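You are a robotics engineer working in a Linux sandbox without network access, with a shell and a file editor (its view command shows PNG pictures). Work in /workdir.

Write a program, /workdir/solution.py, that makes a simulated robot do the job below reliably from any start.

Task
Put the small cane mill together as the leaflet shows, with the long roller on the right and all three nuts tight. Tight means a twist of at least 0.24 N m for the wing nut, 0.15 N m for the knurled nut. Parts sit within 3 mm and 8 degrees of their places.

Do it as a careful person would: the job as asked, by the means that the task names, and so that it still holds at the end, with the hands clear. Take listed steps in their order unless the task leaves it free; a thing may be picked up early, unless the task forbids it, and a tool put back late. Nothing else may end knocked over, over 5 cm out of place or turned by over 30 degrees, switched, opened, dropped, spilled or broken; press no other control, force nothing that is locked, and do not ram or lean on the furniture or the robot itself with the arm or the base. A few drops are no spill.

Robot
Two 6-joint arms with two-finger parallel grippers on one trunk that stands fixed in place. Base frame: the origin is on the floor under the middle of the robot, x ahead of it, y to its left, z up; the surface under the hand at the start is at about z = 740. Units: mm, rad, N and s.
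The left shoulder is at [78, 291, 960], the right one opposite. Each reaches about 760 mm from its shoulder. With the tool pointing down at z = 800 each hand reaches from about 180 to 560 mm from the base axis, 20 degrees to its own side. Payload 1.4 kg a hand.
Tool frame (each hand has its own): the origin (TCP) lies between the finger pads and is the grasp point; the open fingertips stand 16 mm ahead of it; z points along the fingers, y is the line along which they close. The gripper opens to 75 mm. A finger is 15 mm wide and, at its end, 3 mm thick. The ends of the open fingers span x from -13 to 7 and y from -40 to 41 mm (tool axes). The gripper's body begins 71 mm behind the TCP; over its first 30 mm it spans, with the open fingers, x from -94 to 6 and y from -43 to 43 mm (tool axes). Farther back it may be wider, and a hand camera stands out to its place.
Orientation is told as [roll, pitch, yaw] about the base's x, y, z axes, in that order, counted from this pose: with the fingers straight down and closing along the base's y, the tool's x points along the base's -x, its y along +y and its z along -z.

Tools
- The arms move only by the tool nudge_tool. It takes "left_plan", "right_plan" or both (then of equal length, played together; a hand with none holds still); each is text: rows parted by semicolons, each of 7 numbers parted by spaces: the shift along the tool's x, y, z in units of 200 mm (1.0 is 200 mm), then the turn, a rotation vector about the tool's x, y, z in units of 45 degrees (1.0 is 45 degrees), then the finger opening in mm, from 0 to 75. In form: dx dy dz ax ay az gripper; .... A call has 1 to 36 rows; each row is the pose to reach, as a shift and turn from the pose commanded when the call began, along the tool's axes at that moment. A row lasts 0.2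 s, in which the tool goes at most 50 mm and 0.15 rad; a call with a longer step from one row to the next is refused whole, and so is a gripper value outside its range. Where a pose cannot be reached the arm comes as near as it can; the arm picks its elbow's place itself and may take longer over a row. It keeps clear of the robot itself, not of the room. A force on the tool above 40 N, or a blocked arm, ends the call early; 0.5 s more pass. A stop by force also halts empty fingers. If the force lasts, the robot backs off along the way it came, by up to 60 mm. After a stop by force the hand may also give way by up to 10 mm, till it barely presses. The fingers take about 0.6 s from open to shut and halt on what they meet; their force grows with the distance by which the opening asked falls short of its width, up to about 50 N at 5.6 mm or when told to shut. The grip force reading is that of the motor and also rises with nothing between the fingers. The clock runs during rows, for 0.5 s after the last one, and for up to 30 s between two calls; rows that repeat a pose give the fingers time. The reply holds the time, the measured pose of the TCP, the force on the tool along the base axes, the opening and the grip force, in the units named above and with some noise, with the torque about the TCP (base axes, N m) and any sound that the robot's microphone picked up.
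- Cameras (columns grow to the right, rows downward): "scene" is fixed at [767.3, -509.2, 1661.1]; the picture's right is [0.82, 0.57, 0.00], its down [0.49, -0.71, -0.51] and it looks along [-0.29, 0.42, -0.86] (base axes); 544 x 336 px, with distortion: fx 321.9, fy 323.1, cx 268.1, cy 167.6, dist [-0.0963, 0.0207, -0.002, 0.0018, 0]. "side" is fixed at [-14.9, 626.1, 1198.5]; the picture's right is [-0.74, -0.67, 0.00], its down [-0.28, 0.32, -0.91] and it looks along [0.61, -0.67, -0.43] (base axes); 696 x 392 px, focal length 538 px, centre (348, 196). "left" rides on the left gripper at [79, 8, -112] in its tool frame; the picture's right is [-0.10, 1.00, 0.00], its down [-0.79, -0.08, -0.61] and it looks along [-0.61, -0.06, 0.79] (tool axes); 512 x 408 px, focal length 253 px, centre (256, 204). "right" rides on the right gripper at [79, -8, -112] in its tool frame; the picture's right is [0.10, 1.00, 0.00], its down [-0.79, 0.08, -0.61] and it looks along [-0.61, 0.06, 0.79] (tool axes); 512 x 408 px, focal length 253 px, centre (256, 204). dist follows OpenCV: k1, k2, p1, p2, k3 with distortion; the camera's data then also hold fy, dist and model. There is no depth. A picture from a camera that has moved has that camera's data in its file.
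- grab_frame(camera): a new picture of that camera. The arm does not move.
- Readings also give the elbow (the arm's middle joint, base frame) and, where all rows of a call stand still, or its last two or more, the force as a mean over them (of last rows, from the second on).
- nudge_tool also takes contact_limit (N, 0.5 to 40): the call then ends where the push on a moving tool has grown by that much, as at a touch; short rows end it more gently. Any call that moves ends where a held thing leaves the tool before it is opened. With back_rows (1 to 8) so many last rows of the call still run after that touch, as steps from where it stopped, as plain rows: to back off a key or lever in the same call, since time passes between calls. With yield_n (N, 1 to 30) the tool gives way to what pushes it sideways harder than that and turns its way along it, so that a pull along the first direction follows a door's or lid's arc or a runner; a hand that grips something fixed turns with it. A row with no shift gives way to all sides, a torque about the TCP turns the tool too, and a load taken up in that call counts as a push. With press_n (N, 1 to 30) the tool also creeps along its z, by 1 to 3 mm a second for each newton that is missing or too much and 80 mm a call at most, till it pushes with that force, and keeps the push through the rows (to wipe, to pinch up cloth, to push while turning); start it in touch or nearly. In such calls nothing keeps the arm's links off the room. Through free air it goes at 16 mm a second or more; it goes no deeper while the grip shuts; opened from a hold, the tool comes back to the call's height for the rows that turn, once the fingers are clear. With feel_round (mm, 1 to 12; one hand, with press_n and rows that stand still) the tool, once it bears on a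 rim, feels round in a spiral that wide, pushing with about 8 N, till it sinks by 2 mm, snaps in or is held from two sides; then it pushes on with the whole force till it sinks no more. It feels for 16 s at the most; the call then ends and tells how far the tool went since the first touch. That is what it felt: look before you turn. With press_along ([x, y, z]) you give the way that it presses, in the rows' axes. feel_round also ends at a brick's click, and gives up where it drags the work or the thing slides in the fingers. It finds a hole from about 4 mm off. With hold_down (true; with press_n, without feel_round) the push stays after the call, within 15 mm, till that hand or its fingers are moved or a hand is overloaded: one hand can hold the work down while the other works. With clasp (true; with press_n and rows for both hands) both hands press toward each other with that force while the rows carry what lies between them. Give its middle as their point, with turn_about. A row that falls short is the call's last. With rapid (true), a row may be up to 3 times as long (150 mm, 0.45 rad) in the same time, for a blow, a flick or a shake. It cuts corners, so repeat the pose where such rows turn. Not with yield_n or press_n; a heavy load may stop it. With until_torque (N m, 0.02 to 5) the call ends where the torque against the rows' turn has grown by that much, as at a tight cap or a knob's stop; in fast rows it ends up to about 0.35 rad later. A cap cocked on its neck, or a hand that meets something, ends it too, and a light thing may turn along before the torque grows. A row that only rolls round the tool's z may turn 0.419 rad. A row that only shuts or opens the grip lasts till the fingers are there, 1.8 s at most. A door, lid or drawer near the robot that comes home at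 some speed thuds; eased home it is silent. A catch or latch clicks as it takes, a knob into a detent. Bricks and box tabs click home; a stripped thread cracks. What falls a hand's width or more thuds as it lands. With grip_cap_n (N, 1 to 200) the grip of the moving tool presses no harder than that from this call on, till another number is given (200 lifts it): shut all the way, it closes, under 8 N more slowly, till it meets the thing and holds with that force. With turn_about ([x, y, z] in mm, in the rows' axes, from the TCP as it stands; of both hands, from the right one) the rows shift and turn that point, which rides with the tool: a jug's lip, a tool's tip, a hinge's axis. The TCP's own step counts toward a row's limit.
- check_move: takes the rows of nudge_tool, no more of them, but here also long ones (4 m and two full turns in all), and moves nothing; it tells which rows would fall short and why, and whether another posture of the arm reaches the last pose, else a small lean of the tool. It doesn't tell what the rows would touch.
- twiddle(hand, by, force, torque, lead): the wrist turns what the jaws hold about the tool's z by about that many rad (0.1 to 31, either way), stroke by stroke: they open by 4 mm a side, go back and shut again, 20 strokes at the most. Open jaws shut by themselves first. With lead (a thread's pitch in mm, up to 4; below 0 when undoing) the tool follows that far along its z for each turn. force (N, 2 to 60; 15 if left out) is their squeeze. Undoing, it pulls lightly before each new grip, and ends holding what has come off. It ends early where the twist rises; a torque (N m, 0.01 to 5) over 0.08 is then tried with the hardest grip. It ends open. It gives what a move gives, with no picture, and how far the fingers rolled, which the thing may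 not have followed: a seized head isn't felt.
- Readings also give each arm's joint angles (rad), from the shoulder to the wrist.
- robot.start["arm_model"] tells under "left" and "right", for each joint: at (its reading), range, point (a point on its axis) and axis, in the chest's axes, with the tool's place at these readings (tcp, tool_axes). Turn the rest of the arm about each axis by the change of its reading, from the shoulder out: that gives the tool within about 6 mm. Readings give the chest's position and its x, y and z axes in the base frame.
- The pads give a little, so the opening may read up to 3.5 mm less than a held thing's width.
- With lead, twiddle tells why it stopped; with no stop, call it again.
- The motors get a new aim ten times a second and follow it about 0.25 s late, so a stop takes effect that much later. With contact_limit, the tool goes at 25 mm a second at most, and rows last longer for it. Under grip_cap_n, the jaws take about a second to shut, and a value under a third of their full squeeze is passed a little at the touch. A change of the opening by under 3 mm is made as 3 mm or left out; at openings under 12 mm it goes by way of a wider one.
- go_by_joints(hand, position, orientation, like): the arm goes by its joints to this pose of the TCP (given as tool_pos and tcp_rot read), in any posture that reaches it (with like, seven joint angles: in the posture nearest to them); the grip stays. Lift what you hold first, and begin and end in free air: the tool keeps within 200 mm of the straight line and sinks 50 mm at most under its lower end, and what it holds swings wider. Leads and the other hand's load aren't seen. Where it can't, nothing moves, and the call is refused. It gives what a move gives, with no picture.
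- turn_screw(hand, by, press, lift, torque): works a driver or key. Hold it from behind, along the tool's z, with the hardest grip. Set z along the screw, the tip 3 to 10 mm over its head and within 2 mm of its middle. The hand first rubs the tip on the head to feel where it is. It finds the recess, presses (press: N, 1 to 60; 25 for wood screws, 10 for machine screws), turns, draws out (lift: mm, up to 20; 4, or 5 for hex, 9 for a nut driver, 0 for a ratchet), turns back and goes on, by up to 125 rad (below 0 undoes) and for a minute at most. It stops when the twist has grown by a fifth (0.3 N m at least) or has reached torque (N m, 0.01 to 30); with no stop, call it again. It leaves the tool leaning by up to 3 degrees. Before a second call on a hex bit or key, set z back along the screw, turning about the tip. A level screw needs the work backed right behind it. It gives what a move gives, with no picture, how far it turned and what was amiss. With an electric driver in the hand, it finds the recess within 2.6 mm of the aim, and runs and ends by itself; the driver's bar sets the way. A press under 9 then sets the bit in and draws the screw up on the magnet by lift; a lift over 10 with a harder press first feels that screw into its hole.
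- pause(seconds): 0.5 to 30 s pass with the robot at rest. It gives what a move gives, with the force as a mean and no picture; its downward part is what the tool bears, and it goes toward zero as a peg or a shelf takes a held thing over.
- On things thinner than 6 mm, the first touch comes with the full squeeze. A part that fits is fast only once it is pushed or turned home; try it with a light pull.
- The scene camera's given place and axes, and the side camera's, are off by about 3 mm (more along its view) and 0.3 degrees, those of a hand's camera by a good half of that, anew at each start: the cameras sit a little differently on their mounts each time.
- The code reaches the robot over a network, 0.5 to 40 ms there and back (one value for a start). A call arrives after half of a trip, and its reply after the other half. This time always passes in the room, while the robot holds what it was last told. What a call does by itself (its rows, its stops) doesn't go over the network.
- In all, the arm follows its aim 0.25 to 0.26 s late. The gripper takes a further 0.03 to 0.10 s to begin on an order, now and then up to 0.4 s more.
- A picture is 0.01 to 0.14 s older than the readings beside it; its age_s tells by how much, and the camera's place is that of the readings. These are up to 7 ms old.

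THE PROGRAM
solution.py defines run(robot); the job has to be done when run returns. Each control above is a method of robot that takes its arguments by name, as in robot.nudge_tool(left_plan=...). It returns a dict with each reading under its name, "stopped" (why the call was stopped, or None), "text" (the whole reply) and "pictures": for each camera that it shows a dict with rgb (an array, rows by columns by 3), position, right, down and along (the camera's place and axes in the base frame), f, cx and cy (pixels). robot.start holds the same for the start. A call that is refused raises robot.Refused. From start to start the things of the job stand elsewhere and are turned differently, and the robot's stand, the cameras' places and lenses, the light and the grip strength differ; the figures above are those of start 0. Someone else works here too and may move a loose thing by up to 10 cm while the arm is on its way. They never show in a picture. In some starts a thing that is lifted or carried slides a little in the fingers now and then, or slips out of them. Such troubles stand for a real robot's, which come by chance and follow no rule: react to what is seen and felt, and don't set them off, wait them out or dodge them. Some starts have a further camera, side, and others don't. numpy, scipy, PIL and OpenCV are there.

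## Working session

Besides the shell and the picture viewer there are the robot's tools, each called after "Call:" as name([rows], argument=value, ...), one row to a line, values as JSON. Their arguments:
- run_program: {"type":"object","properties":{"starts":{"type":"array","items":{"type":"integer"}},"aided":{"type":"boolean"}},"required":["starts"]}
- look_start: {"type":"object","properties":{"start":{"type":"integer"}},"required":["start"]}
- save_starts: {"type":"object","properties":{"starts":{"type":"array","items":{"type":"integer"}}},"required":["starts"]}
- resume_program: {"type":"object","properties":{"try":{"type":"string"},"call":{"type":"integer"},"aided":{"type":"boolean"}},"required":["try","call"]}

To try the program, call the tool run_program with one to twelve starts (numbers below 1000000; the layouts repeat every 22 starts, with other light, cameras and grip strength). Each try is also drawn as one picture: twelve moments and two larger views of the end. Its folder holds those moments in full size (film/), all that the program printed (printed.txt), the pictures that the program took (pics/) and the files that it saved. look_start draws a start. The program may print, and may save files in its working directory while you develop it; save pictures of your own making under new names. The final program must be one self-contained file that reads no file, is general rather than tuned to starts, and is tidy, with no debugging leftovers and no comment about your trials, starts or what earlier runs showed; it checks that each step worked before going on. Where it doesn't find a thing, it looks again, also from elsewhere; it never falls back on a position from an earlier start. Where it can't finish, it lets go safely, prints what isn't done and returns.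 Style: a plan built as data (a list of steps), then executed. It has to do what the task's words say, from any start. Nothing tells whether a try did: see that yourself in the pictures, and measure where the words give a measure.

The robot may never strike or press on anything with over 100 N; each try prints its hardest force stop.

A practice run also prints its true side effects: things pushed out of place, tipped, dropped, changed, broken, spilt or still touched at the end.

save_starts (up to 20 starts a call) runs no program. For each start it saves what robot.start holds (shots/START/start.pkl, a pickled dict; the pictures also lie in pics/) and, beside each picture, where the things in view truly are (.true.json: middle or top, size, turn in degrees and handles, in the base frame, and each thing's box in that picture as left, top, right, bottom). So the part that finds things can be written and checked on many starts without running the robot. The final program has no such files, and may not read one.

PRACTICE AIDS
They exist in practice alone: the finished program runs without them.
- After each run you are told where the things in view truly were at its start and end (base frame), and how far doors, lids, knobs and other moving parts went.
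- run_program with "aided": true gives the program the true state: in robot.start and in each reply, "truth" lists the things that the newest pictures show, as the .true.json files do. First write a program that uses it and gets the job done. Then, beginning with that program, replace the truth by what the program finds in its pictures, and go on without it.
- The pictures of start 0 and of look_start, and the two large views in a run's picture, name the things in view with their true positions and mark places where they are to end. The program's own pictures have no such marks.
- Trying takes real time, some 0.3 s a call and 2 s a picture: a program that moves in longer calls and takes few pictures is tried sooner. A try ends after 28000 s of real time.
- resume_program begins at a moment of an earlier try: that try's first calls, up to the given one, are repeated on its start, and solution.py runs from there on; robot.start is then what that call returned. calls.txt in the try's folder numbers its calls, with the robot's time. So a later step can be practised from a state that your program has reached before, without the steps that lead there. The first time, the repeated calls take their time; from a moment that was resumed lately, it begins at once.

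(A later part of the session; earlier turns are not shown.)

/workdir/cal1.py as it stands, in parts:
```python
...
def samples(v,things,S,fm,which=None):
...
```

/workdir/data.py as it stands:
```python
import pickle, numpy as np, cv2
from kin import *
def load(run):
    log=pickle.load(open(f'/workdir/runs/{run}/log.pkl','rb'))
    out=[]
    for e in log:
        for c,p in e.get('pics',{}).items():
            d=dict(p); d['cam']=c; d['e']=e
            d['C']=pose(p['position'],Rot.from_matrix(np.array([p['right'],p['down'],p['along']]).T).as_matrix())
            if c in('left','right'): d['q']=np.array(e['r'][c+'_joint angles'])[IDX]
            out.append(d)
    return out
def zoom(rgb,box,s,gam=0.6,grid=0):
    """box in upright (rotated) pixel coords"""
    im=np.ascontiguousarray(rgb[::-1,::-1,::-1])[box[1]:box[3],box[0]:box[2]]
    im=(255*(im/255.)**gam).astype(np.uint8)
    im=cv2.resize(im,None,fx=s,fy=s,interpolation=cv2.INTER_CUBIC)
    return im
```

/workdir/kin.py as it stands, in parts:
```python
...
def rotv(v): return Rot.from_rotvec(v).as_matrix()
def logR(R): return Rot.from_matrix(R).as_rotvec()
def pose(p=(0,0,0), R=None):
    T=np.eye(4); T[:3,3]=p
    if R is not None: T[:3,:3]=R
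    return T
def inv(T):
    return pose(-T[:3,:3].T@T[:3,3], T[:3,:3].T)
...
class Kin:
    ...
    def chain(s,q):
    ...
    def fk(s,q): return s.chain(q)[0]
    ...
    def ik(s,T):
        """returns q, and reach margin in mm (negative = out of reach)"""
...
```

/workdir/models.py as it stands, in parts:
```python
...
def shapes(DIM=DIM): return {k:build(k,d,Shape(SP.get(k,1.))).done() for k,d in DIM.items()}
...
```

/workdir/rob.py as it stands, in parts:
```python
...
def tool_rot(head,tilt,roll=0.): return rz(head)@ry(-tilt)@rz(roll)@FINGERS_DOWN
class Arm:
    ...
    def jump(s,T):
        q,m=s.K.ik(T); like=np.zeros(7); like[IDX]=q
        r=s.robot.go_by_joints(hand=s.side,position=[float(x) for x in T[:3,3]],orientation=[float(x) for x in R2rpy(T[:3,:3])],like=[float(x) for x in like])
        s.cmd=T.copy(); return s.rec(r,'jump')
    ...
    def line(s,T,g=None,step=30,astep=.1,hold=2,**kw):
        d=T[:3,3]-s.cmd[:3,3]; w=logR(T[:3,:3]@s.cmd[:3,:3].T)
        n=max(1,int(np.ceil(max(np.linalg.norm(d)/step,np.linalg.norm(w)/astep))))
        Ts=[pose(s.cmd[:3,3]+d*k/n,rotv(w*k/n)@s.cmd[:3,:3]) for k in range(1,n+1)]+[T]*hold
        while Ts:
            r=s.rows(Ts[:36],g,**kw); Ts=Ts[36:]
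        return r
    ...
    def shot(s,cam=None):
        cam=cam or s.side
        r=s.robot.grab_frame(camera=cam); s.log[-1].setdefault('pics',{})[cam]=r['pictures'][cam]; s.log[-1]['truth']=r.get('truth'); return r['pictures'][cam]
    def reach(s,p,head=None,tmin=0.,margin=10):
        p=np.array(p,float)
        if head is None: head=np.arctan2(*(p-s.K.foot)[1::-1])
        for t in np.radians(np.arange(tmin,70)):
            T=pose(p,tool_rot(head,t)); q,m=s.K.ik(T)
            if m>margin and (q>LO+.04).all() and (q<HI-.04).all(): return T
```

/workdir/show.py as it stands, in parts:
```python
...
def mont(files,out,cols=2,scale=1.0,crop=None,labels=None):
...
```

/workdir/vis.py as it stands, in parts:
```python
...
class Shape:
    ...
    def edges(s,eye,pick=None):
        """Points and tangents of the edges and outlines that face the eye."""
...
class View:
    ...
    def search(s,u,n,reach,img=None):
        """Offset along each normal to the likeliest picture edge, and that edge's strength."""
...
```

View /workdir/v/a.png

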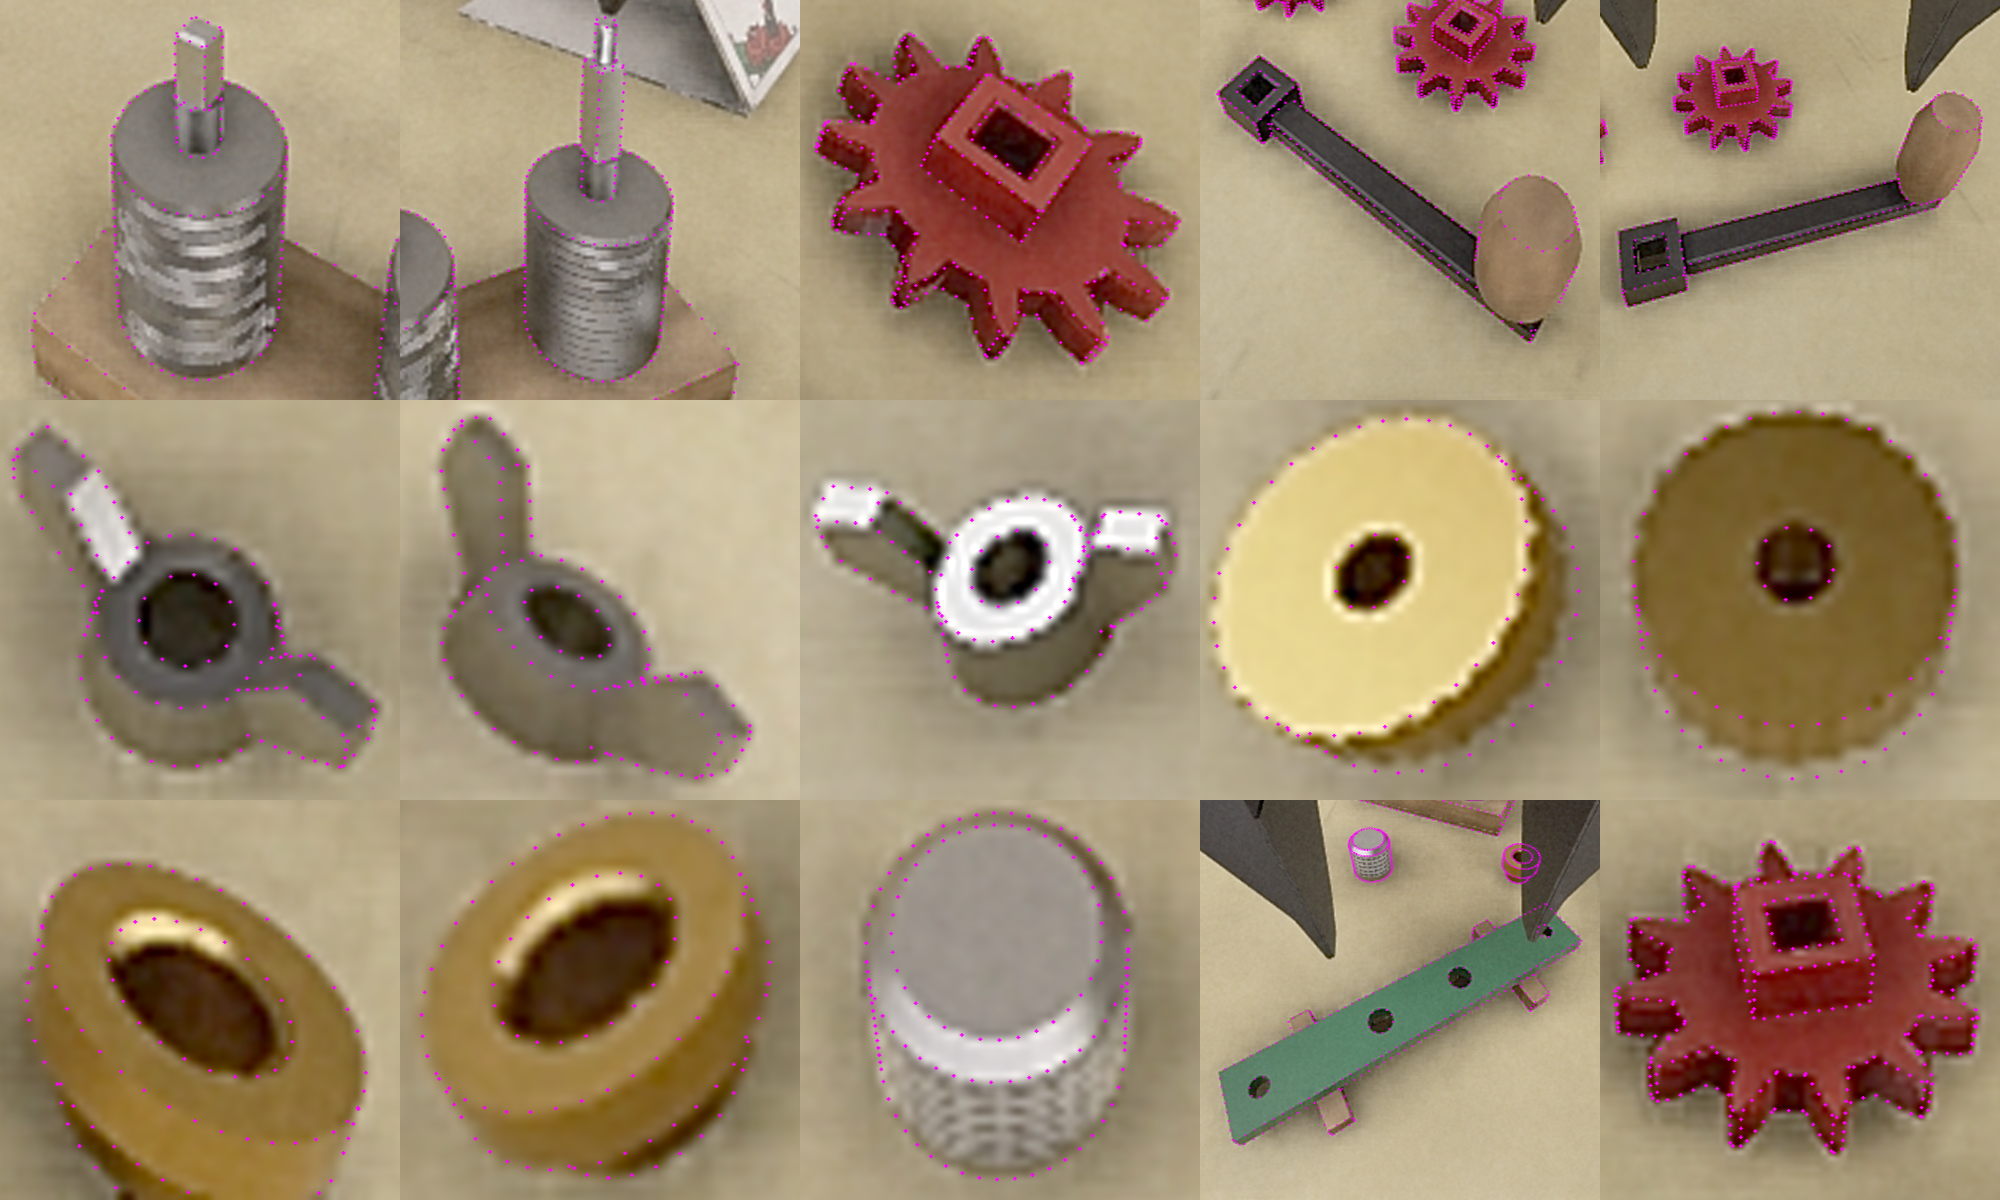

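```bash
cd /workdir
cat > err1.py <<'E'
import os; os.environ['OPENBLAS_NUM_THREADS']='1'
from data import *
from scipy.optimize import least_squares
np.set_printoptions(precision=2,suppress=True,linewidth=170)
P=load('007_start0'); D,things,Cs=pickle.load(open('cal.pkl','rb'))
def grav(K,q):
    T,Pj,A=K.chain(q)
    com=[(1,(Pj[1]+Pj[2])/2,1.47),(2,(Pj[2]+Pj[3])/2,.98),(3,(Pj[3]+Pj[4])/2,.47),(4,Pj[4]+T[:3,2]*20,.4),(5,Pj[4]+T[:3,2]*85,.75)]
    return np.array([sum(np.cross(c-Pj[j],[0,0,-9.81e-3*m])@A[j] for l,c,m in com if l>=j) for j in range(6)])
if __name__=='__main__':
 for side,ids in (('right',range(26)),('left',range(45,71))):
    K=Kin(side); ids=list(ids)+([27,28,30,31,33,34,35,36,37] if side=='right' else [72,73,77,78,79,80,82,84,85,86,88])
    Q=[P[i]['q'] for i in ids]
    mount=np.mean([inv(K.fk(q))@P[i]['C'] for q,i in zip(Q,ids)],0); mount[:3,:3]=Rot.from_matrix(mount[:3,:3]).as_matrix()
    print(mount[:3,3],logR(mount[:3,:3])*1000)
    G=np.array([grav(K,q) for q in Q]); E=np.array([K.ik(P[i]['e']['cmd'])[0]-q for q,i in zip(Q,ids)])
    print('g',G.mean(0),G.std(0))
    for name,use in (('off',[1,0,0,0,0]),('off+g',[1,1,0,0,0]),('off+g+sg',[1,1,1,0,0]),('off+g+e',[1,1,0,1,0]),('off+g+sg+e',[1,1,1,1,0]),('all+gain',[1,1,1,1,1])):
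        def res(x,full=False):
            c=x[6:].reshape(5,6)*np.array(use)[:,None]*1e-3; M=mount@pose(x[:3],rotv(x[3:6]*1e-3)); r=[]
            for i,q,g,e in zip(ids,Q,G,E):
                dq=c[0]+c[1]*g+c[2]*np.tanh(g/.05)+c[3]*np.tanh(e/.005)+c[4]*(q-np.mean(Q,0))
                C=K.fk(q+dq)@M; Ct=Cs[i]
                r.append(np.r_[Ct[:3,3]-C[:3,3],logR(Ct[:3,:3]@C[:3,:3].T)*200])
            r=np.array(r)
            return r if full else np.r_[r.ravel(),x[:3]/3,x[3:6]/6,x[6:]/60]
        s=least_squares(res,np.zeros(36)); r=res(s.x,True)
        print(side,name,'rms',r.std(0)*[1,1,1,.286,.286,.286],'mount',s.x[:6])
        if name in('off+g','off+g+sg+e','all+gain'): print(s.x[6:].reshape(5,6)[np.array(use)>0])
E
python3 err1.py
```

```text
[  79.09   -8.03 -112.24] [-532.28 -484.02 1412.7 ]
g [ 0.   11.14  5.54  0.4   0.01 -0.  ] [0.   1.21 0.19 0.18 0.11 0.  ]
right off rms [2.14 3.3  1.91 0.23 0.21 0.13] mount [-1.29  1.33  4.37 -0.92  6.83  5.8 ]
right off+g rms [2.03 3.34 1.14 0.22 0.36 0.13] mount [-1.22  0.77  3.92  3.41  7.44  6.23]
[[ -10.08   79.45 -106.37  104.78   10.05  -16.97]
 [  -0.     -2.31    6.    -12.51  -30.64    0.  ]]
right off+g+sg rms [1.96 3.37 1.05 0.21 0.28 0.14] mount [-1.36  1.11  3.41  5.42  6.7   5.74]
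right off+g+e rms [1.97 3.32 0.94 0.17 0.36 0.13] mount [-1.4   0.8   3.69  3.95  7.17  6.14]
right off+g+sg+e rms [1.9  3.36 0.81 0.17 0.29 0.14] mount [-1.52  1.21  3.17  5.32  6.46  5.66]
[[ -9.55  33.07 -43.04  97.14  10.09 -16.59]
 [  0.    -1.15   3.02 -29.95 -35.12  -0.  ]
 [ -0.    33.07 -43.03  11.32  -2.2    0.  ]
 [ -0.21  -2.63  -1.72  -1.58  -3.06  -0.78]]
right all+gain rms [1.53 1.69 0.98 0.2  0.3  0.34] mount [-1.27  3.14 -3.26  7.27  6.64  5.69]
[[ -9.38   8.21  -8.83  77.43   8.93 -16.65]
 [  0.     4.43  -9.27 -20.45 -14.88  -0.  ]
 [  0.     8.21  -8.84  11.94   0.22  -0.  ]
 [ -2.61  -3.06  -1.64  -2.23  -2.58  -0.42]
 [-40.71 -35.85   1.08  13.67  20.15  -9.78]]
[  79.33    8.78 -112.64] [-497.74 -548.95 1598.6 ]
g [ 0.   11.33  5.55  0.43 -0.    0.  ] [0.   0.8  0.23 0.2  0.1  0.  ]
left off rms [0.67 1.09 0.75 0.15 0.13 0.16] mount [-1.9  -0.12 -0.27 -2.79  0.79  1.21]
left off+g rms [0.62 1.09 0.74 0.15 0.11 0.16] mount [-1.86 -0.35  0.1  -3.45  0.95  1.31]
[[  6.18 -18.21   6.26 -21.73  15.89  46.87]
 [  0.     0.14   3.26   3.2    6.27   0.  ]]
left off+g+sg rms [0.63 1.09 0.74 0.16 0.11 0.16] mount [-1.86 -0.33  0.1  -3.6   0.98  1.33]
left off+g+e rms [0.5  0.72 0.6  0.12 0.09 0.09] mount [-1.74  0.37 -0.83 -4.07  0.96  1.25]
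left off+g+sg+e rms [0.5  0.72 0.6  0.12 0.09 0.09] mount [-1.74  0.39 -0.83 -4.23  0.97  1.25]
[[  6.26 -10.3   11.86 -25.64  15.6   46.82]
 [ -0.     0.52   0.52   4.66   2.11   0.  ]
 [  0.   -10.3   11.86   0.09   0.65   0.  ]
 [ -3.13  -1.65  -0.96  -0.41  -1.7   -1.11]]
left all+gain rms [0.39 0.51 0.59 0.12 0.1  0.09] mount [-1.75  0.13  0.37 -4.26  0.95  1.25]
[[  6.31 -15.3   10.91 -24.11  15.69  46.85]
 [ -0.     1.1    1.26   4.56   0.92  -0.  ]
 [ -0.   -15.29  10.89   0.08   0.82  -0.  ]
 [ -3.42  -1.63  -1.09  -0.52  -1.78  -1.2 ]
 [  9.21  -2.44   0.4    0.36   2.75   1.95]]
```

```bash
cd /workdir; sed -i 's/s=least_squares(res,np.zeros(36)); r=res(s.x,True)/s=least_squares(res,np.zeros(36),loss="cauchy",f_scale=1.); r=res(s.x,True); bad=np.abs(r).max(1)>4; print("bad",np.array(ids)[bad]); r=r[~bad]/' err1.py; python3 err1.py
```

```text
[  79.09   -8.03 -112.24] [-532.28 -484.02 1412.7 ]
g [ 0.   11.14  5.54  0.4   0.01 -0.  ] [0.   1.21 0.19 0.18 0.11 0.  ]
bad [15 19 24 27 28 30 31 33 34 36]
right off rms [1.29 1.55 1.48 0.12 0.14 0.07] mount [-1.65  4.57  2.14 -1.12  6.01  4.22]
bad [15 19 27 28 30 31 33 34 36 37]
right off+g rms [1.22 1.36 1.21 0.11 0.24 0.08] mount [-1.74  3.14  2.26  3.05  6.98  4.25]
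[[-13.71  83.41 -59.83  96.62   7.71 -19.45]
 [ -0.    -2.5   -0.95 -13.69 -23.69   0.  ]]
bad [15 19 27 28 30 31 33 34 36 37]
right off+g+sg rms [1.29 1.36 1.24 0.13 0.18 0.08] mount [-1.73  2.66  2.5   3.62  5.29  4.23]
bad [19 27 28 30 31 33 34 35 36 37]
right off+g+e rms [1.32 1.42 0.98 0.12 0.21 0.07] mount [-1.44  3.19  0.72  2.15  7.97  3.76]
bad [19 27 28 30 31 33 34 36 37]
right off+g+sg+e rms [1.36 1.37 0.94 0.12 0.25 0.07] mount [-1.43  2.75  1.01  2.    6.61  4.  ]
[[-13.51  38.73 -33.59  95.28   8.62 -19.51]
 [ -0.    -1.61  -0.48 -30.35 -33.39  -0.  ]
 [ -0.    38.72 -33.58   9.81   0.1    0.  ]
 [ -2.84  -2.67  -2.22  -1.69  -2.93  -1.58]]
bad [19 24]
right all+gain rms [1.35 1.65 1.01 0.21 0.26 0.38] mount [-1.45  2.32 -1.47  7.39  6.52  4.13]
[[-10.29 -15.49   6.48  82.64   7.81 -18.68]
 [ -0.     8.56 -16.03 -15.24 -13.27   0.  ]
 [ -0.   -15.49   6.48  12.34   0.19  -0.  ]
 [ -1.17  -3.04  -2.39  -2.67  -2.06   0.01]
 [-42.39 -56.56   2.64   9.16  20.19  -9.36]]
[  79.33    8.78 -112.64] [-497.74 -548.95 1598.6 ]
g [ 0.   11.33  5.55  0.43 -0.    0.  ] [0.   0.8  0.23 0.2  0.1  0.  ]
bad []
left off rms [0.66 1.09 0.77 0.15 0.13 0.16] mount [-1.95 -0.44  0.   -2.15  1.29  1.54]
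bad []
left off+g rms [0.61 1.1  0.77 0.15 0.1  0.16] mount [-1.88 -0.72  0.43 -2.04  1.31  1.54]
[[  6.22 -18.97  -6.86 -19.99  15.48  46.68]
 [ -0.     0.12   5.42   1.1    2.02   0.  ]]
bad []
left off+g+sg rms [0.61 1.1  0.78 0.15 0.1  0.16] mount [-1.88 -0.74  0.46 -2.31  1.27  1.51]
bad []
left off+g+e rms [0.48 0.73 0.63 0.12 0.08 0.09] mount [-1.81  0.35 -0.93 -3.79  1.36  1.57]
bad []
left off+g+sg+e rms [0.48 0.73 0.62 0.12 0.08 0.09] mount [-1.82  0.38 -0.94 -3.97  1.35  1.56]
[[  6.41  -8.94   9.38 -25.3   15.31  46.83]
 [  0.     0.3    1.35   4.53   3.25  -0.  ]
 [ -0.    -8.94   9.39  -0.32   0.5    0.  ]
 [ -3.23  -1.59  -0.83  -0.26  -1.71  -1.06]]
bad []
left all+gain rms [0.38 0.51 0.63 0.12 0.09 0.09] mount [-1.8   0.21  0.34 -4.22  1.32  1.54]
[[  6.26  -8.69   6.1  -23.7   15.42  46.8 ]
 [  0.    -0.09   3.11   2.76   1.73   0.  ]
 [  0.    -8.69   6.08   0.04   0.45   0.  ]
 [ -3.39  -1.63  -0.97  -0.35  -1.78  -1.11]
 [  9.07   3.5   -0.12  -0.1    0.78   2.08]]
```

```bash
cd /workdir; cat > err2.py <<'E'
from err1 import *
for side,ids in (('right',list(range(0,26,2))+[19,27,28,30,31,33,34,35,36,37]),('left',list(range(45,71,3))+[72,73,77,78,79,80,82,84,85,86,88])):
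    K=Kin(side)
    mount=np.mean([inv(K.fk(P[i]['q']))@P[i]['C'] for i in ids],0); mount[:3,:3]=Rot.from_matrix(mount[:3,:3]).as_matrix()
    for i in ids:
        T=P[i]['C']@inv(mount); Tt=Cs[i]@inv(mount); E=inv(T)@Tt
        print(i,P[i]['q'],'dp',(Tt-T)[:3,3].round(1),'dr tool',(logR(E[:3,:3])*57.3).round(1),'dq',((K.ik(Tt)[0]-P[i]['q'])*1000).round())
E
python3 err2.py
```

```text
0 [ 0.46  0.74  0.99  1.07  1.49 -0.27] dp [ -0.  -10.9  -8. ] dr tool [-0.9  4.7  0.1] dq [ -17.   91. -134.  130.    3.  -20.]
2 [ 0.41  0.68  1.14  1.02  1.44 -0.39] dp [  0.6 -10.1  -6.8] dr tool [-1.6  4.3  0.3] dq [ -18.   84. -121.  123.   -2.  -23.]
4 [ 0.33  0.62  0.92  1.34  1.36 -0.72] dp [-2.2 -5.7 -6.4] dr tool [-2.8  3.6  0.6] dq [  -9.   93. -136.  128.    3.  -16.]
6 [0.64 0.55 1.25 1.08 1.77 0.59] dp [  1.8 -13.7  -9.2] dr tool [ 2.9  3.9 -1.4] dq [-26.  64. -70.  86.  -0. -32.]
8 [0.65 0.72 0.83 1.28 1.72 0.5 ] dp [  1.6 -13.1  -8.8] dr tool [ 2.6  4.  -1.1] dq [ -22.   86. -126.  118.    1.  -30.]
10 [ 0.33  0.72  1.03  1.13  1.31 -0.74] dp [-2.2 -5.6 -6.4] dr tool [-3.   3.4  0.8] dq [  -9.   90. -136.  133.    2.  -17.]
12 [0.59 0.65 1.13 1.07 1.72 0.45] dp [  1.2 -13.   -9.2] dr tool [ 2.3  4.2 -1.1] dq [-23.  70. -88.  97.  -0. -30.]
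14 [0.6  0.66 1.06 1.15 1.85 0.75] dp [  0.8 -13.2 -10. ] dr tool [ 3.4  3.3 -1.8] dq [-24.  71. -85.  93.   1. -30.]
16 [ 0.25  0.78  0.84  1.32  1.21 -1.08] dp [-6.8 -3.3 -7.4] dr tool [-4.1  2.2  1.3] dq [  -2.   90. -140.  138.    2.  -12.]
18 [0.5  0.7  0.9  1.15 1.65 0.21] dp [ -0.3 -11.1  -9.4] dr tool [ 1.2  4.6 -0.7] dq [ -18.   85. -123.  120.   -2.  -24.]
20 [ 0.44  0.69  1.05  1.19  1.49 -0.43] dp [-0.6 -8.3 -7. ] dr tool [-1.7  4.5 -0.1] dq [ -13.   86. -118.  118.    5.  -21.]
22 [0.62 0.81 0.87 1.19 1.84 0.84] dp [  0.3 -13.6  -8.4] dr tool [ 3.6  2.9 -1.6] dq [ -21.   83. -121.  115.    2.  -29.]
24 [0.49 0.35 1.47 0.98 1.66 0.21] dp [-0.4 -8.9 -8.9] dr tool [ 1.3  4.6 -1. ] dq [-17.  65. -65.  82.   3. -25.]
19 [0.54 0.96 0.63 1.28 1.75 0.62] dp [ -9.4 -10.6 -10. ] dr tool [ 2.8  4.2 -1.4] dq [  -8.   70. -104.  118.   -2.  -19.]
27 [ 0.13  1.1   0.72  1.08  1.42 -0.47] dp [-13.3  -2.5  -8.6] dr tool [-2.6  4.4  0.5] dq [  -2.   81. -125.  135.   -7.   -8.]
28 [ 0.14  1.07  0.67  1.25  1.56 -0.01] dp [-13.6  -2.6  -6.2] dr tool [-0.4  5.2 -0.3] dq [  -4.   75. -115.  130.   -5.  -10.]
30 [-0.02  1.1   0.69  1.13  1.44 -0.48] dp [-13.4   1.3  -8.5] dr tool [-2.8  4.4  0.5] dq [   0.   83. -129.  139.   -9.   -4.]
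31 [-0.01  1.08  0.67  1.29  1.56 -0.01] dp [-14.    1.7  -5. ] dr tool [-0.4  5.2 -0.3] dq [   2.   79. -123.  134.   -4.   -5.]
33 [ 0.01  1.08  0.7   1.28  1.51 -0.47] dp [-13.    0.9  -4.5] dr tool [-2.7  4.4  0. ] dq [  -1.   82. -128.  137.   -6.   -4.]
34 [-0.01  0.97  0.68  1.43  1.55 -0.01] dp [-11.7   4.1  -3.2] dr tool [-0.4  4.9 -0.6] dq [   8.   82. -129.  133.   -6.   -6.]
35 [0.52 0.56 1.43 1.18 1.56 0.48] dp [ 0.9 -9.8 -2.2] dr tool [ 2.3  3.9 -0.4] dq [-19.  64. -78.  91.   7. -26.]
36 [ 0.53  0.56  1.43  1.18  1.56 -0.48] dp [  2.3 -11.5  -1.8] dr tool [-2.  4.  0.] dq [-26.  66. -80.  95.   6. -25.]
37 [ 0.53  0.42  1.62  1.11  1.56 -0.01] dp [  1.7 -10.2  -1.4] dr tool [ 0.1  4.4 -0.3] dq [-24.  61. -65.  83.   6. -30.]
45 [ 0.28  0.75  0.78  1.38  1.27 -0.97] dp [-2.4 -0.3  2.1] dr tool [-1.3  0.1 -2.3] dq [  5. -37.  57. -40.  16.  50.]
48 [ 0.37  0.68  1.18  1.01  1.28 -0.75] dp [-3.5 -2.6  1. ] dr tool [-1.   0.1 -2.1] dq [ 10. -24.  38. -29.  16.  49.]
51 [0.82 0.78 0.93 1.18 1.92 0.96] dp [-0.5 -3.6  0.8] dr tool [ 0.  -1.3 -2.6] dq [  9. -11.  21. -20.  18.  51.]
54 [ 0.5   0.68  0.82  1.31  1.39 -0.53] dp [-3.2 -3.8  1.9] dr tool [-1.1 -0.3 -2.1] dq [ 13. -27.  38. -28.  19.  51.]
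57 [0.53 0.7  0.9  1.21 1.58 0.06] dp [-2.9 -5.3  1.8] dr tool [-0.6 -1.  -2.1] dq [ 15. -22.  32. -28.  18.  49.]
60 [0.66 0.8  0.88 1.16 1.78 0.57] dp [-2.5 -5.9  0.1] dr tool [-0.2 -1.1 -2.2] dq [ 14. -13.  27. -25.  18.  50.]
63 [ 0.44  0.74  0.81  1.32  1.43 -0.52] dp [-2.7 -4.1  2. ] dr tool [-1.1 -0.4 -2.1] dq [ 13. -28.  41. -32.  19.  51.]
66 [ 0.43  0.66  1.    1.21  1.28 -0.81] dp [-3.3 -2.6  0.6] dr tool [-1.   0.1 -2.1] dq [ 10. -27.  41. -30.  17.  51.]
69 [0.71 0.78 0.79 1.26 1.74 0.52] dp [-1.  -4.   0.2] dr tool [-0.5 -1.1 -2.5] dq [ 10. -13.  23. -22.  19.  50.]
72 [0.65 0.78 1.06 1.32 1.58 0.48] dp [-1.3 -4.2 -1. ] dr tool [-0.7 -1.3 -2.3] dq [ 13. -13.  23. -24.  21.  52.]
73 [0.65 0.63 1.32 1.22 1.58 0.02] dp [-2.2 -3.2 -0.8] dr tool [-1.2 -1.  -2.4] dq [ 13. -17.  29. -28.  20.  54.]
77 [ 0.28  0.95  0.68  1.32  1.45 -0.51] dp [-0.8 -2.3  2.3] dr tool [-1.  -0.5 -2.5] dq [  4. -31.  48. -35.  13.  51.]
78 [0.34 0.95 0.67 1.32 1.68 0.5 ] dp [ 1.4 -2.3  2.3] dr tool [-0.1 -1.4 -2.5] dq [  2. -23.  34. -29.  14.  47.]
79 [0.32 0.95 0.67 1.45 1.58 0.01] dp [-0.1 -4.7  1.3] dr tool [-0.9 -1.2 -2.4] dq [ 11. -26.  42. -36.  17.  50.]
80 [ 0.18  0.95  0.69  1.07  1.34 -0.47] dp [-2.2 -4.5  2.5] dr tool [-0.9 -0.5 -2.1] dq [  8. -33.  55. -39.  14.  49.]
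82 [0.23 0.89 0.68 1.18 1.59 0.02] dp [-0.1 -5.   1.5] dr tool [-0.6 -0.9 -2.3] dq [ 10. -17.  29. -26.  15.  47.]
84 [0.24 0.7  1.44 0.99 1.57 0.44] dp [ 0.4 -3.1  1.4] dr tool [-0.3 -1.4 -2.3] dq [  9. -16.  19. -22.  15.  49.]
85 [0.27 0.55 1.59 0.98 1.57 0.01] dp [-0.5 -1.4  1.3] dr tool [-0.8 -1.3 -2.7] dq [  4. -22.  26. -27.  13.  50.]
86 [ 0.12  0.95  0.68  1.33  1.49 -0.47] dp [-0.5 -3.4  2.5] dr tool [-1.  -0.8 -2.4] dq [  6. -36.  56. -43.  10.  50.]
88 [0.11 0.96 0.69 1.45 1.58 0.01] dp [ 1.8 -4.   2.1] dr tool [-0.9 -1.  -2.5] dq [  9.  -9.   9. -14.  16.  52.]
```

```bash
cd /workdir; cat > err3.py <<'E'
from err1 import *
import itertools
for side,ids in (('right',list(range(26))+[27,28,30,31,33,34,35,36,37]),('left',list(range(45,71))+[72,73,77,78,79,80,82,84,85,86,88])):
    K=Kin(side); Q=np.array([P[i]['q'] for i in ids]); Qm=Q.mean(0)
    mount=np.mean([inv(K.fk(q))@P[i]['C'] for q,i in zip(Q,ids)],0); mount[:3,:3]=Rot.from_matrix(mount[:3,:3]).as_matrix()
    Y=[];F={k:[] for k in 'off g e gain quad base mount links sg'.split()}
    for i,q in zip(ids,Q):
        T,Pj,A=K.chain(q); C=T@mount; c=C[:3,3]; Ct=Cs[i]
        Y.append(np.r_[Ct[:3,3]-c,logR(Ct[:3,:3]@C[:3,:3].T)*200])
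        tw=lambda a,p: np.r_[np.cross(a,c-p),200*a]
        J=np.array([tw(a,p) for a,p in zip(A,Pj)]).T*1e-3; g=grav(K,q); e=K.ik(P[i]['e']['cmd'])[0]-q
        F['off'].append(J*50);F['g'].append(J*g*5);F['e'].append(J*np.tanh(e/.005)*3);F['gain'].append(J*(q-Qm)*40);F['quad'].append(J*(q-Qm)**2*60);F['sg'].append(J*np.tanh(g/.05)*3)
        F['base'].append(np.c_[np.eye(6)[:,:3]*20,np.array([tw(a,K.foot) for a in np.eye(3)]).T*.03])
        F['mount'].append(np.c_[np.eye(6)[:,:3]@C[:3,:3]*2,np.array([tw(a,c) for a in C[:3,:3].T]).T*.004])
        F['links'].append(np.array([np.r_[(Pj[k+1]-Pj[k]),0,0,0]*.03 for k in (1,2,3)]+[np.r_[T[:3,3]-Pj[4],0,0,0]*.03]).T)
    Y=np.array(Y)
    for use in ['off mount e','off mount e base','off mount e gain','off mount e links','off mount e base g','off mount e gain g','off mount e gain quad','off mount e base gain quad g links']:
        X=np.concatenate([np.array(F[k]) for k in use.split()],2); w=np.ones(len(ids))
        for it in range(20):
            Xw=(X*w[:,None,None]).reshape(-1,X.shape[2]); x=np.linalg.solve(Xw.T@Xw+np.eye(X.shape[2])*.25,Xw.T@(Y*w[:,None]).ravel())
            r=Y-X@x; w=1/np.sqrt(1+(r**2).mean(1)/1)
        bad=abs(r).max(1)>3
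        print(side,use,np.median(abs(r),0)*1.48*[1,1,1,.286,.286,.286],np.array(ids)[bad])
        if use in('off mount e base',): print(x[:6]*50,x[6:12]*[2,2,2,4,4,4],x[12:18]*3,x[18:]*[20,20,20,30,30,30])
E
python3 err3.py
```

```text
right off mount e [1.51 2.27 0.94 0.14 0.26 0.08] [11 15 19 24 27 28 30 31 33 34 36 37]
right off mount e base [1.29 1.47 0.48 0.1  0.2  0.09] [11 15 19 27 28 30 31 33 34]
[ -8.64  19.18 -26.7  101.89  11.68 -19.48] [-0.61 -4.7   3.27 -2.51  5.45  4.48] [-3.07 -2.43 -1.3  -1.29 -2.11 -1.79] [12.39  6.12 -3.05  7.23 -6.38 -3.11]
right off mount e gain [1.62 1.71 0.87 0.15 0.27 0.13] [19 27 31 33 34 36 37]
right off mount e links [1.14 1.82 0.99 0.13 0.22 0.09] [11 15 19 27 28 30 31 33 34 36 37]
right off mount e base g [1.35 1.38 0.44 0.14 0.18 0.09] [11 15 19 27 28 30 31 33 34]
right off mount e gain g [1.59 1.64 0.96 0.15 0.27 0.13] [19 27 31 33 34 36 37]
right off mount e gain quad [1.28 1.73 0.78 0.18 0.25 0.17] [11 19 31 33 34 36 37]
right off mount e base gain quad g links [0.88 0.83 0.35 0.11 0.1  0.07] [15 19]
left off mount e [0.52 0.59 0.73 0.08 0.08 0.1 ] []
left off mount e base [0.24 0.24 0.34 0.05 0.09 0.06] []
[  5.67   7.37  16.22 -27.83   7.68  50.53] [-1.93  1.83 -0.56 -0.38  1.28  1.81] [-3.41 -1.32 -0.72 -0.27 -1.83 -1.01] [ -2.15   3.66   1.07   1.01 -13.59  -2.04]
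left off mount e gain [0.36 0.4  0.68 0.11 0.08 0.07] []
left off mount e links [0.55 0.58 0.55 0.1  0.08 0.1 ] []
left off mount e base g [0.24 0.24 0.33 0.04 0.06 0.06] []
left off mount e gain g [0.32 0.51 0.59 0.1  0.09 0.07] []
left off mount e gain quad [0.35 0.34 0.59 0.1  0.09 0.06] []
left off mount e base gain quad g links [0.24 0.26 0.35 0.04 0.05 0.05] []
```

```bash
cd /workdir; cat >> err3.py <<'E'
        if side=='right' and use=='off mount e base':
            import cal1; from models import *; S=shapes(D)
            for i,q,rr in zip(ids,Q,r):
                v=View(P[i],Cs[i]); o=cal1.samples(v,things,S,cal1.FM[side]); d=np.concatenate([v.search(x[2],x[4],2)[0] for x in o]); e=K.ik(P[i]['e']['cmd'])[0]-q
                rad=rz(-q[0]); print(i,q,(e*1000).round(),(rad@rr[:3]).round(1),(rad@rr[3:]*.286).round(2),'%.2f'%np.mean(abs(d)<.5),P[i]['age_s'])
            break
    break
E
python3 err3.py | tail -36
```

```text
[ -8.64  19.18 -26.7  101.89  11.68 -19.48] [-0.61 -4.7   3.27 -2.51  5.45  4.48] [-3.07 -2.43 -1.3  -1.29 -2.11 -1.79] [12.39  6.12 -3.05  7.23 -6.38 -3.11]
0 [ 0.5  0.7  1.   1.1  1.5 -0.3] [ -0.  25. -18.   7. -17. -15.] [-0.1 -0.5  0. ] [-0.   0.2 -0.1] 0.79 0.035
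1 [ 0.3  0.6  1.3  1.   1.3 -0.8] [ -4. -33.  11. -14. -20. -12.] [-0.  -0.7  0.3] [ 0.  -0.2  0. ] 0.79 0.015
2 [ 0.4  0.7  1.1  1.   1.4 -0.4] [  9.  25. -21.   4.  20.  18.] [ 0.5 -0.8  0.6] [ 0.  0. -0.] 0.79 0.029
3 [0.6 0.6 1.  1.2 1.6 0.3] [  2. -33. -20.  12.  17.  14.] [ 0.7 -1.3  0.1] [-0.  -0.  -0.2] 0.82 0.033
4 [ 0.3  0.6  0.9  1.3  1.4 -0.7] [ -3.  31. -32.  23. -18. -15.] [1.2 0.6 0.9] [ 0.  -0.1  0.1] 0.79 0.015
5 [0.5 0.6 1.  1.2 1.7 0.4] [  4. -14. -23.  19.  17.  13.] [1.1 0.  0.2] [ 0.1 -0.1  0. ] 0.82 0.032
6 [0.6 0.5 1.2 1.1 1.8 0.6] [  1. -31.  12. -16.  15.  10.] [-0.6 -1.8 -1. ] [ 0.1  0.  -0.1] 0.81 0.044
7 [ 0.5  0.4  1.3  1.1  1.5 -0.2] [ -9. -26. -26.  26. -23. -22.] [ 0.4 -0.5  0. ] [-0.1 -0.1  0.1] 0.80 0.016
8 [0.6 0.7 0.8 1.3 1.7 0.5] [  6.  30. -32.  20.  20.  14.] [0.4 0.5 0.1] [0.  0.1 0.1] 0.82 0.031
9 [ 0.4  0.7  1.   1.2  1.3 -0.7] [ -6.  -1. -30.  25. -19. -15.] [ 0.3 -0.2 -0.1] [ 0.  -0.1  0.1] 0.81 0.015
10 [ 0.3  0.7  1.   1.1  1.3 -0.7] [ -2.  15.  23. -24.  19. -12.] [-0.1 -0.1  0.7] [-0.1  0.   0. ] 0.78 0.017
11 [0.5 0.9 0.7 1.2 1.6 0.2] [  5.  34. -34.  23.  16.  17.] [-3.4  3.3 -0.1] [0.2 0.3 0.1] 0.81 0.034
12 [0.6 0.6 1.1 1.1 1.7 0.5] [  4. -25.  17. -23.  17.  11.] [-0.5 -0.9 -0.4] [ 0.1 -0.1  0. ] 0.80 0.046
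13 [0.6 0.7 0.8 1.3 1.7 0.3] [ -8.  19.  -1.   3. -20. -16.] [-0.6  2.  -0.3] [0.  0.3 0.1] 0.83 0.014
14 [0.6 0.7 1.1 1.1 1.9 0.7] [  6. -30.   9. -13.  16.  13.] [-0.3 -0.7 -1.4] [ 0.1  0.  -0.1] 0.81 0.028
15 [ 0.3  0.7  0.7  1.4  1.3 -0.7] [ -6.  33. -40.  27. -20. -15.] [-3.8  2.9 -0. ] [0.2 0.3 0.1] 0.82 0.014
16 [ 0.3  0.8  0.8  1.3  1.2 -1.1] [ -2.  23.   2.  -9. -18. -12.] [-2.3  2.2  0.2] [0.2 0.1 0.2] 0.78 0.017
17 [ 0.4  0.6  1.2  1.   1.4 -0.3] [  4. -33.  10. -13.  15.  17.] [ 0.2 -1.4  0.1] [-0.  -0.2  0. ] 0.77 0.031
18 [0.5 0.7 0.9 1.1 1.6 0.2] [  9.  28. -27.  22.  17.  17.] [-0.2  0.7  0.3] [0.1 0.1 0.1] 0.81 0.046
19 [0.5 1.  0.6 1.3 1.8 0.6] [ 6.  8.  8. -2. 17. 13.] [-5.9  5.7 -0.8] [0.3 0.4 0.3] 0.81 0.015
20 [ 0.4  0.7  1.1  1.2  1.5 -0.4] [ -5. -33.  11.  22. -18. -18.] [ 0.4 -0.   0. ] [-0.1 -0.   0. ] 0.79 0.033
21 [0.5 0.7 0.9 1.2 1.6 0. ] [  7.  24. -19. -15.  19.  18.] [0.7 0.4 0.5] [0.1 0.  0. ] 0.83 0.036
22 [0.6 0.8 0.9 1.2 1.8 0.8] [  5.  21. -10.  12.  14.  13.] [-0.6  0.2 -0.7] [0.1 0.2 0. ] 0.81 0.042
23 [0.5 0.7 0.9 1.4 1.7 0.5] [ -5. -30. -12.  27. -15. -13.] [1.3 0.4 0.1] [-0.1 -0.1  0. ] 0.82 0.021
24 [0.5 0.4 1.5 1.  1.7 0.2] [-10. -29.  12. -18. -15. -16.] [-0.1 -1.  -0.2] [ 0.  -0.1  0.1] 0.83 0.034
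25 [0.5 0.5 1.2 1.1 1.8 0.6] [  4.  21. -23.  17.  14.  12.] [ 0.6 -0.7  0.6] [ 0.1 -0.1 -0. ] 0.82 0.037
27 [ 0.1  1.1  0.7  1.1  1.4 -0.5] [  8.  27. -31.   5.  17. -12.] [-6.3  3.4 -0.9] [0.3 0.3 0.3] 0.71 0.032
28 [ 0.1  1.1  0.7  1.2  1.6 -0. ] [  5.  19.   4. -13.  15.  13.] [-5.5  2.9 -0.7] [0.2 0.4 0.1] 0.79 0.028
30 [-0.   1.1  0.7  1.1  1.4 -0.5] [  6.  32. -15.  -7.  14.  -8.] [-5.4  3.1 -0.7] [0.4 0.3 0.2] 0.71 0.026
31 [-0.   1.1  0.7  1.3  1.6 -0. ] [  6.  20. -20.  -9.  14.  14.] [-3.9  3.5 -0. ] [0.1 0.2 0.1] 0.78 0.022
33 [ 0.   1.1  0.7  1.3  1.5 -0.5] [  4.  27. -30.  -5.  18.  -3.] [-4.2  2.8 -0.3] [ 0.1  0.1 -0. ] 0.75 0.028
34 [-0.   1.   0.7  1.4  1.6 -0. ] [-5. 26. 18. -3. 16. 12.] [-2.4  4.   0.3] [0.1 0.2 0.1] 0.78 0.023
35 [0.5 0.6 1.4 1.2 1.6 0.5] [ -0. -22.  18. -17.  12.  13.] [ 1.  -1.8 -0.5] [-0.2 -0.3 -0.1] 0.79 0.041
36 [ 0.5  0.6  1.4  1.2  1.6 -0.5] [  8. -22.  20. -20.  12.  -9.] [-0.1 -1.3 -0.4] [-0.2 -0.5 -0.2] 0.81 0.035
37 [ 0.5  0.4  1.6  1.1  1.6 -0. ] [ -4. -15.  17. -15.  12.  12.] [ 0.1 -2.6 -0.8] [-0.3 -0.4 -0.3] 0.82 0.018
```

```bash
cd /workdir
cat > solution.py <<'E'
import sys; sys.path.insert(0,'/workdir')
from rob import *
D=np.radians
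def run(robot):
    log=[]
    R,L=Arm(robot,'right',log),Arm(robot,'left',log)
    for a in (R,L):
        a.jump(a.reach([400,-420*a.K.sg,900]))
        for g in (75,60,45,30,20,10,0,75):
            a.line(a.cmd,g=g,hold=5); a.shot(); print(a.r[a.side+'_opening'],a.r[a.side+'_finger_force'])
        a.jump(a.reach([400,-420*a.K.sg,1000]))
    for Lp,Lh,Lt in (([430,130,1010],-60,35),([450,110,930],-70,35)):
      L.line(pose(Lp,tool_rot(D(Lh),D(Lt))))
      for p,h,t,g in (([470,-120,900],30,10,75),([470,-120,900],30,10,20),([440,-100,900],100,0,75),([440,-100,900],100,0,20),([440,-130,900],-60,0,20),([440,-130,900],-60,0,75),([500,-110,900],10,30,75)):
        R.line(pose(p,tool_rot(D(h),D(t))),g=g,hold=4); print(R.r['stopped'],R.q); R.shot(); L.line(L.cmd,hold=0); L.shot(); L.shot('side'); L.shot('scene')
    pickle.dump(log,open('log.pkl','wb'))
E
```

```text
(no output)
```

Call:
run_program(starts=[0], aided=true)

```text
start 0: the program ran to its end; ended at 99 s after 122 calls; force stops 0; side effects: none; picture: runs/008_start0/film.png
truly, at the start (base frame, mm): brass bush middle [416.0, 31.0, 750.0], turned -126.0 degrees; short roller middle [654.0, 249.0, 799.0], turned -104.0 degrees; mill gear middle [620.0, -220.0, 749.0], turned -90.0 degrees; brass bush middle [558.0, 138.0, 750.0], turned -115.0 degrees; long roller middle [637.0, 179.0, 811.0], turned -104.0 degrees; mill gear middle [619.0, -304.0, 749.0], turned -97.0 degrees; bridge plate middle [439.0, 191.0, 757.0], turned -51.0 degrees; mill crank middle [553.0, -306.0, 770.0], turned -95.0 degrees; drain strainer middle [549.0, 247.0, 755.0], turned -99.0 degrees; wing nut middle [401.0, -101.0, 750.0], turned -23.0 degrees; wing nut middle [412.0, -284.0, 750.0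], turned 30.0 degrees; knurled nut middle [344.0, -231.0, 747.0], turned -108.0 degrees; bridge rest middle [439.0, 191.0, 746.0], turned -51.0 degrees; drilled block middle [646.0, 214.0, 751.0], turned -104.0 degrees
truly, at the end (base frame, mm): brass bush middle [416.0, 31.0, 750.0], turned -126.0 degrees; short roller middle [654.0, 249.0, 799.0], turned -104.0 degrees; mill gear middle [620.0, -220.0, 749.0], turned -90.0 degrees; brass bush middle [558.0, 138.0, 750.0], turned -115.0 degrees; long roller middle [637.0, 179.0, 811.0], turned -104.0 degrees; mill gear middle [619.0, -304.0, 749.0], turned -97.0 degrees; bridge plate middle [439.0, 191.0, 757.0], turned -51.0 degrees; mill crank middle [553.0, -306.0, 770.0], turned -95.0 degrees; drain strainer middle [549.0, 247.0, 755.0], turned -99.0 degrees; wing nut middle [401.0, -101.0, 750.0], turned -23.0 degrees; wing nut middle [412.0, -284.0, 750.0], turned 30.0 degrees; knurled nut middle [344.0, -231.0, 747.0], turned -108.0 degrees; bridge rest middle [439.0, 191.0, 746.0], turned -51.0 degrees; drilled block middle [646.0, 214.0, 751.0], turned -104.0 degrees; cane mill leaflet middle [823.0, -170.0, 873.0], turned -77.0 degrees
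74.9 0.0
60.1 0.1
44.9 0.0
30.0 0.0
20.1 0.0
9.9 0.0
0.0 38.3
74.9 0.0
74.9 0.1
60.1 0.1
44.9 0.0
30.0 0.0
20.1 0.1
9.9 0.1
0.0 38.6
74.2 0.1
None [ 0.417  0.709  1.147  1.124  1.566 -0.089]
None [ 0.417  0.71   1.134  1.122  1.566 -0.089]
None [ 0.574  0.73   1.157  1.246  1.559 -1.154]
None [ 0.574  0.73   1.159  1.246  1.559 -1.154]
None [0.325 0.654 1.316 1.208 1.562 1.349]
None [0.323 0.651 1.319 1.206 1.56  1.351]
None [0.424 0.567 1.494 0.609 1.709 0.237]
None [ 0.419  0.707  1.145  1.096  1.573 -0.089]
None [ 0.419  0.707  1.143  1.096  1.573 -0.093]
None [ 0.574  0.731  1.15   1.243  1.559 -1.148]
None [ 0.574  0.731  1.152  1.246  1.559 -1.15 ]
None [0.326 0.658 1.307 1.213 1.562 1.351]
None [0.325 0.654 1.314 1.204 1.562 1.351]
None [0.424 0.567 1.494 0.607 1.707 0.237]
```

```bash
cd /workdir; python3 -c "
from data import *; from show import mont
P=load('008_start0')
print([(i,p['cam']) for i,p in enumerate(P)][14:26])
L=[i for i,p in enumerate(P) if p['cam']=='left' and i>=16]; print(L)
mont([zoom(P[i]['rgb'],(0,0,512,408),.95,.45) for i in [0,3,6,14]+L[:7]+L[7:8]],'v/a.png',4)
"
```

```text
[(14, 'left'), (15, 'left'), (16, 'right'), (17, 'left'), (18, 'side'), (19, 'scene'), (20, 'right'), (21, 'left'), (22, 'side'), (23, 'scene'), (24, 'right'), (25, 'left')]
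[17, 21, 25, 29, 33, 37, 41, 45, 49, 53, 57, 61, 65, 69]
```

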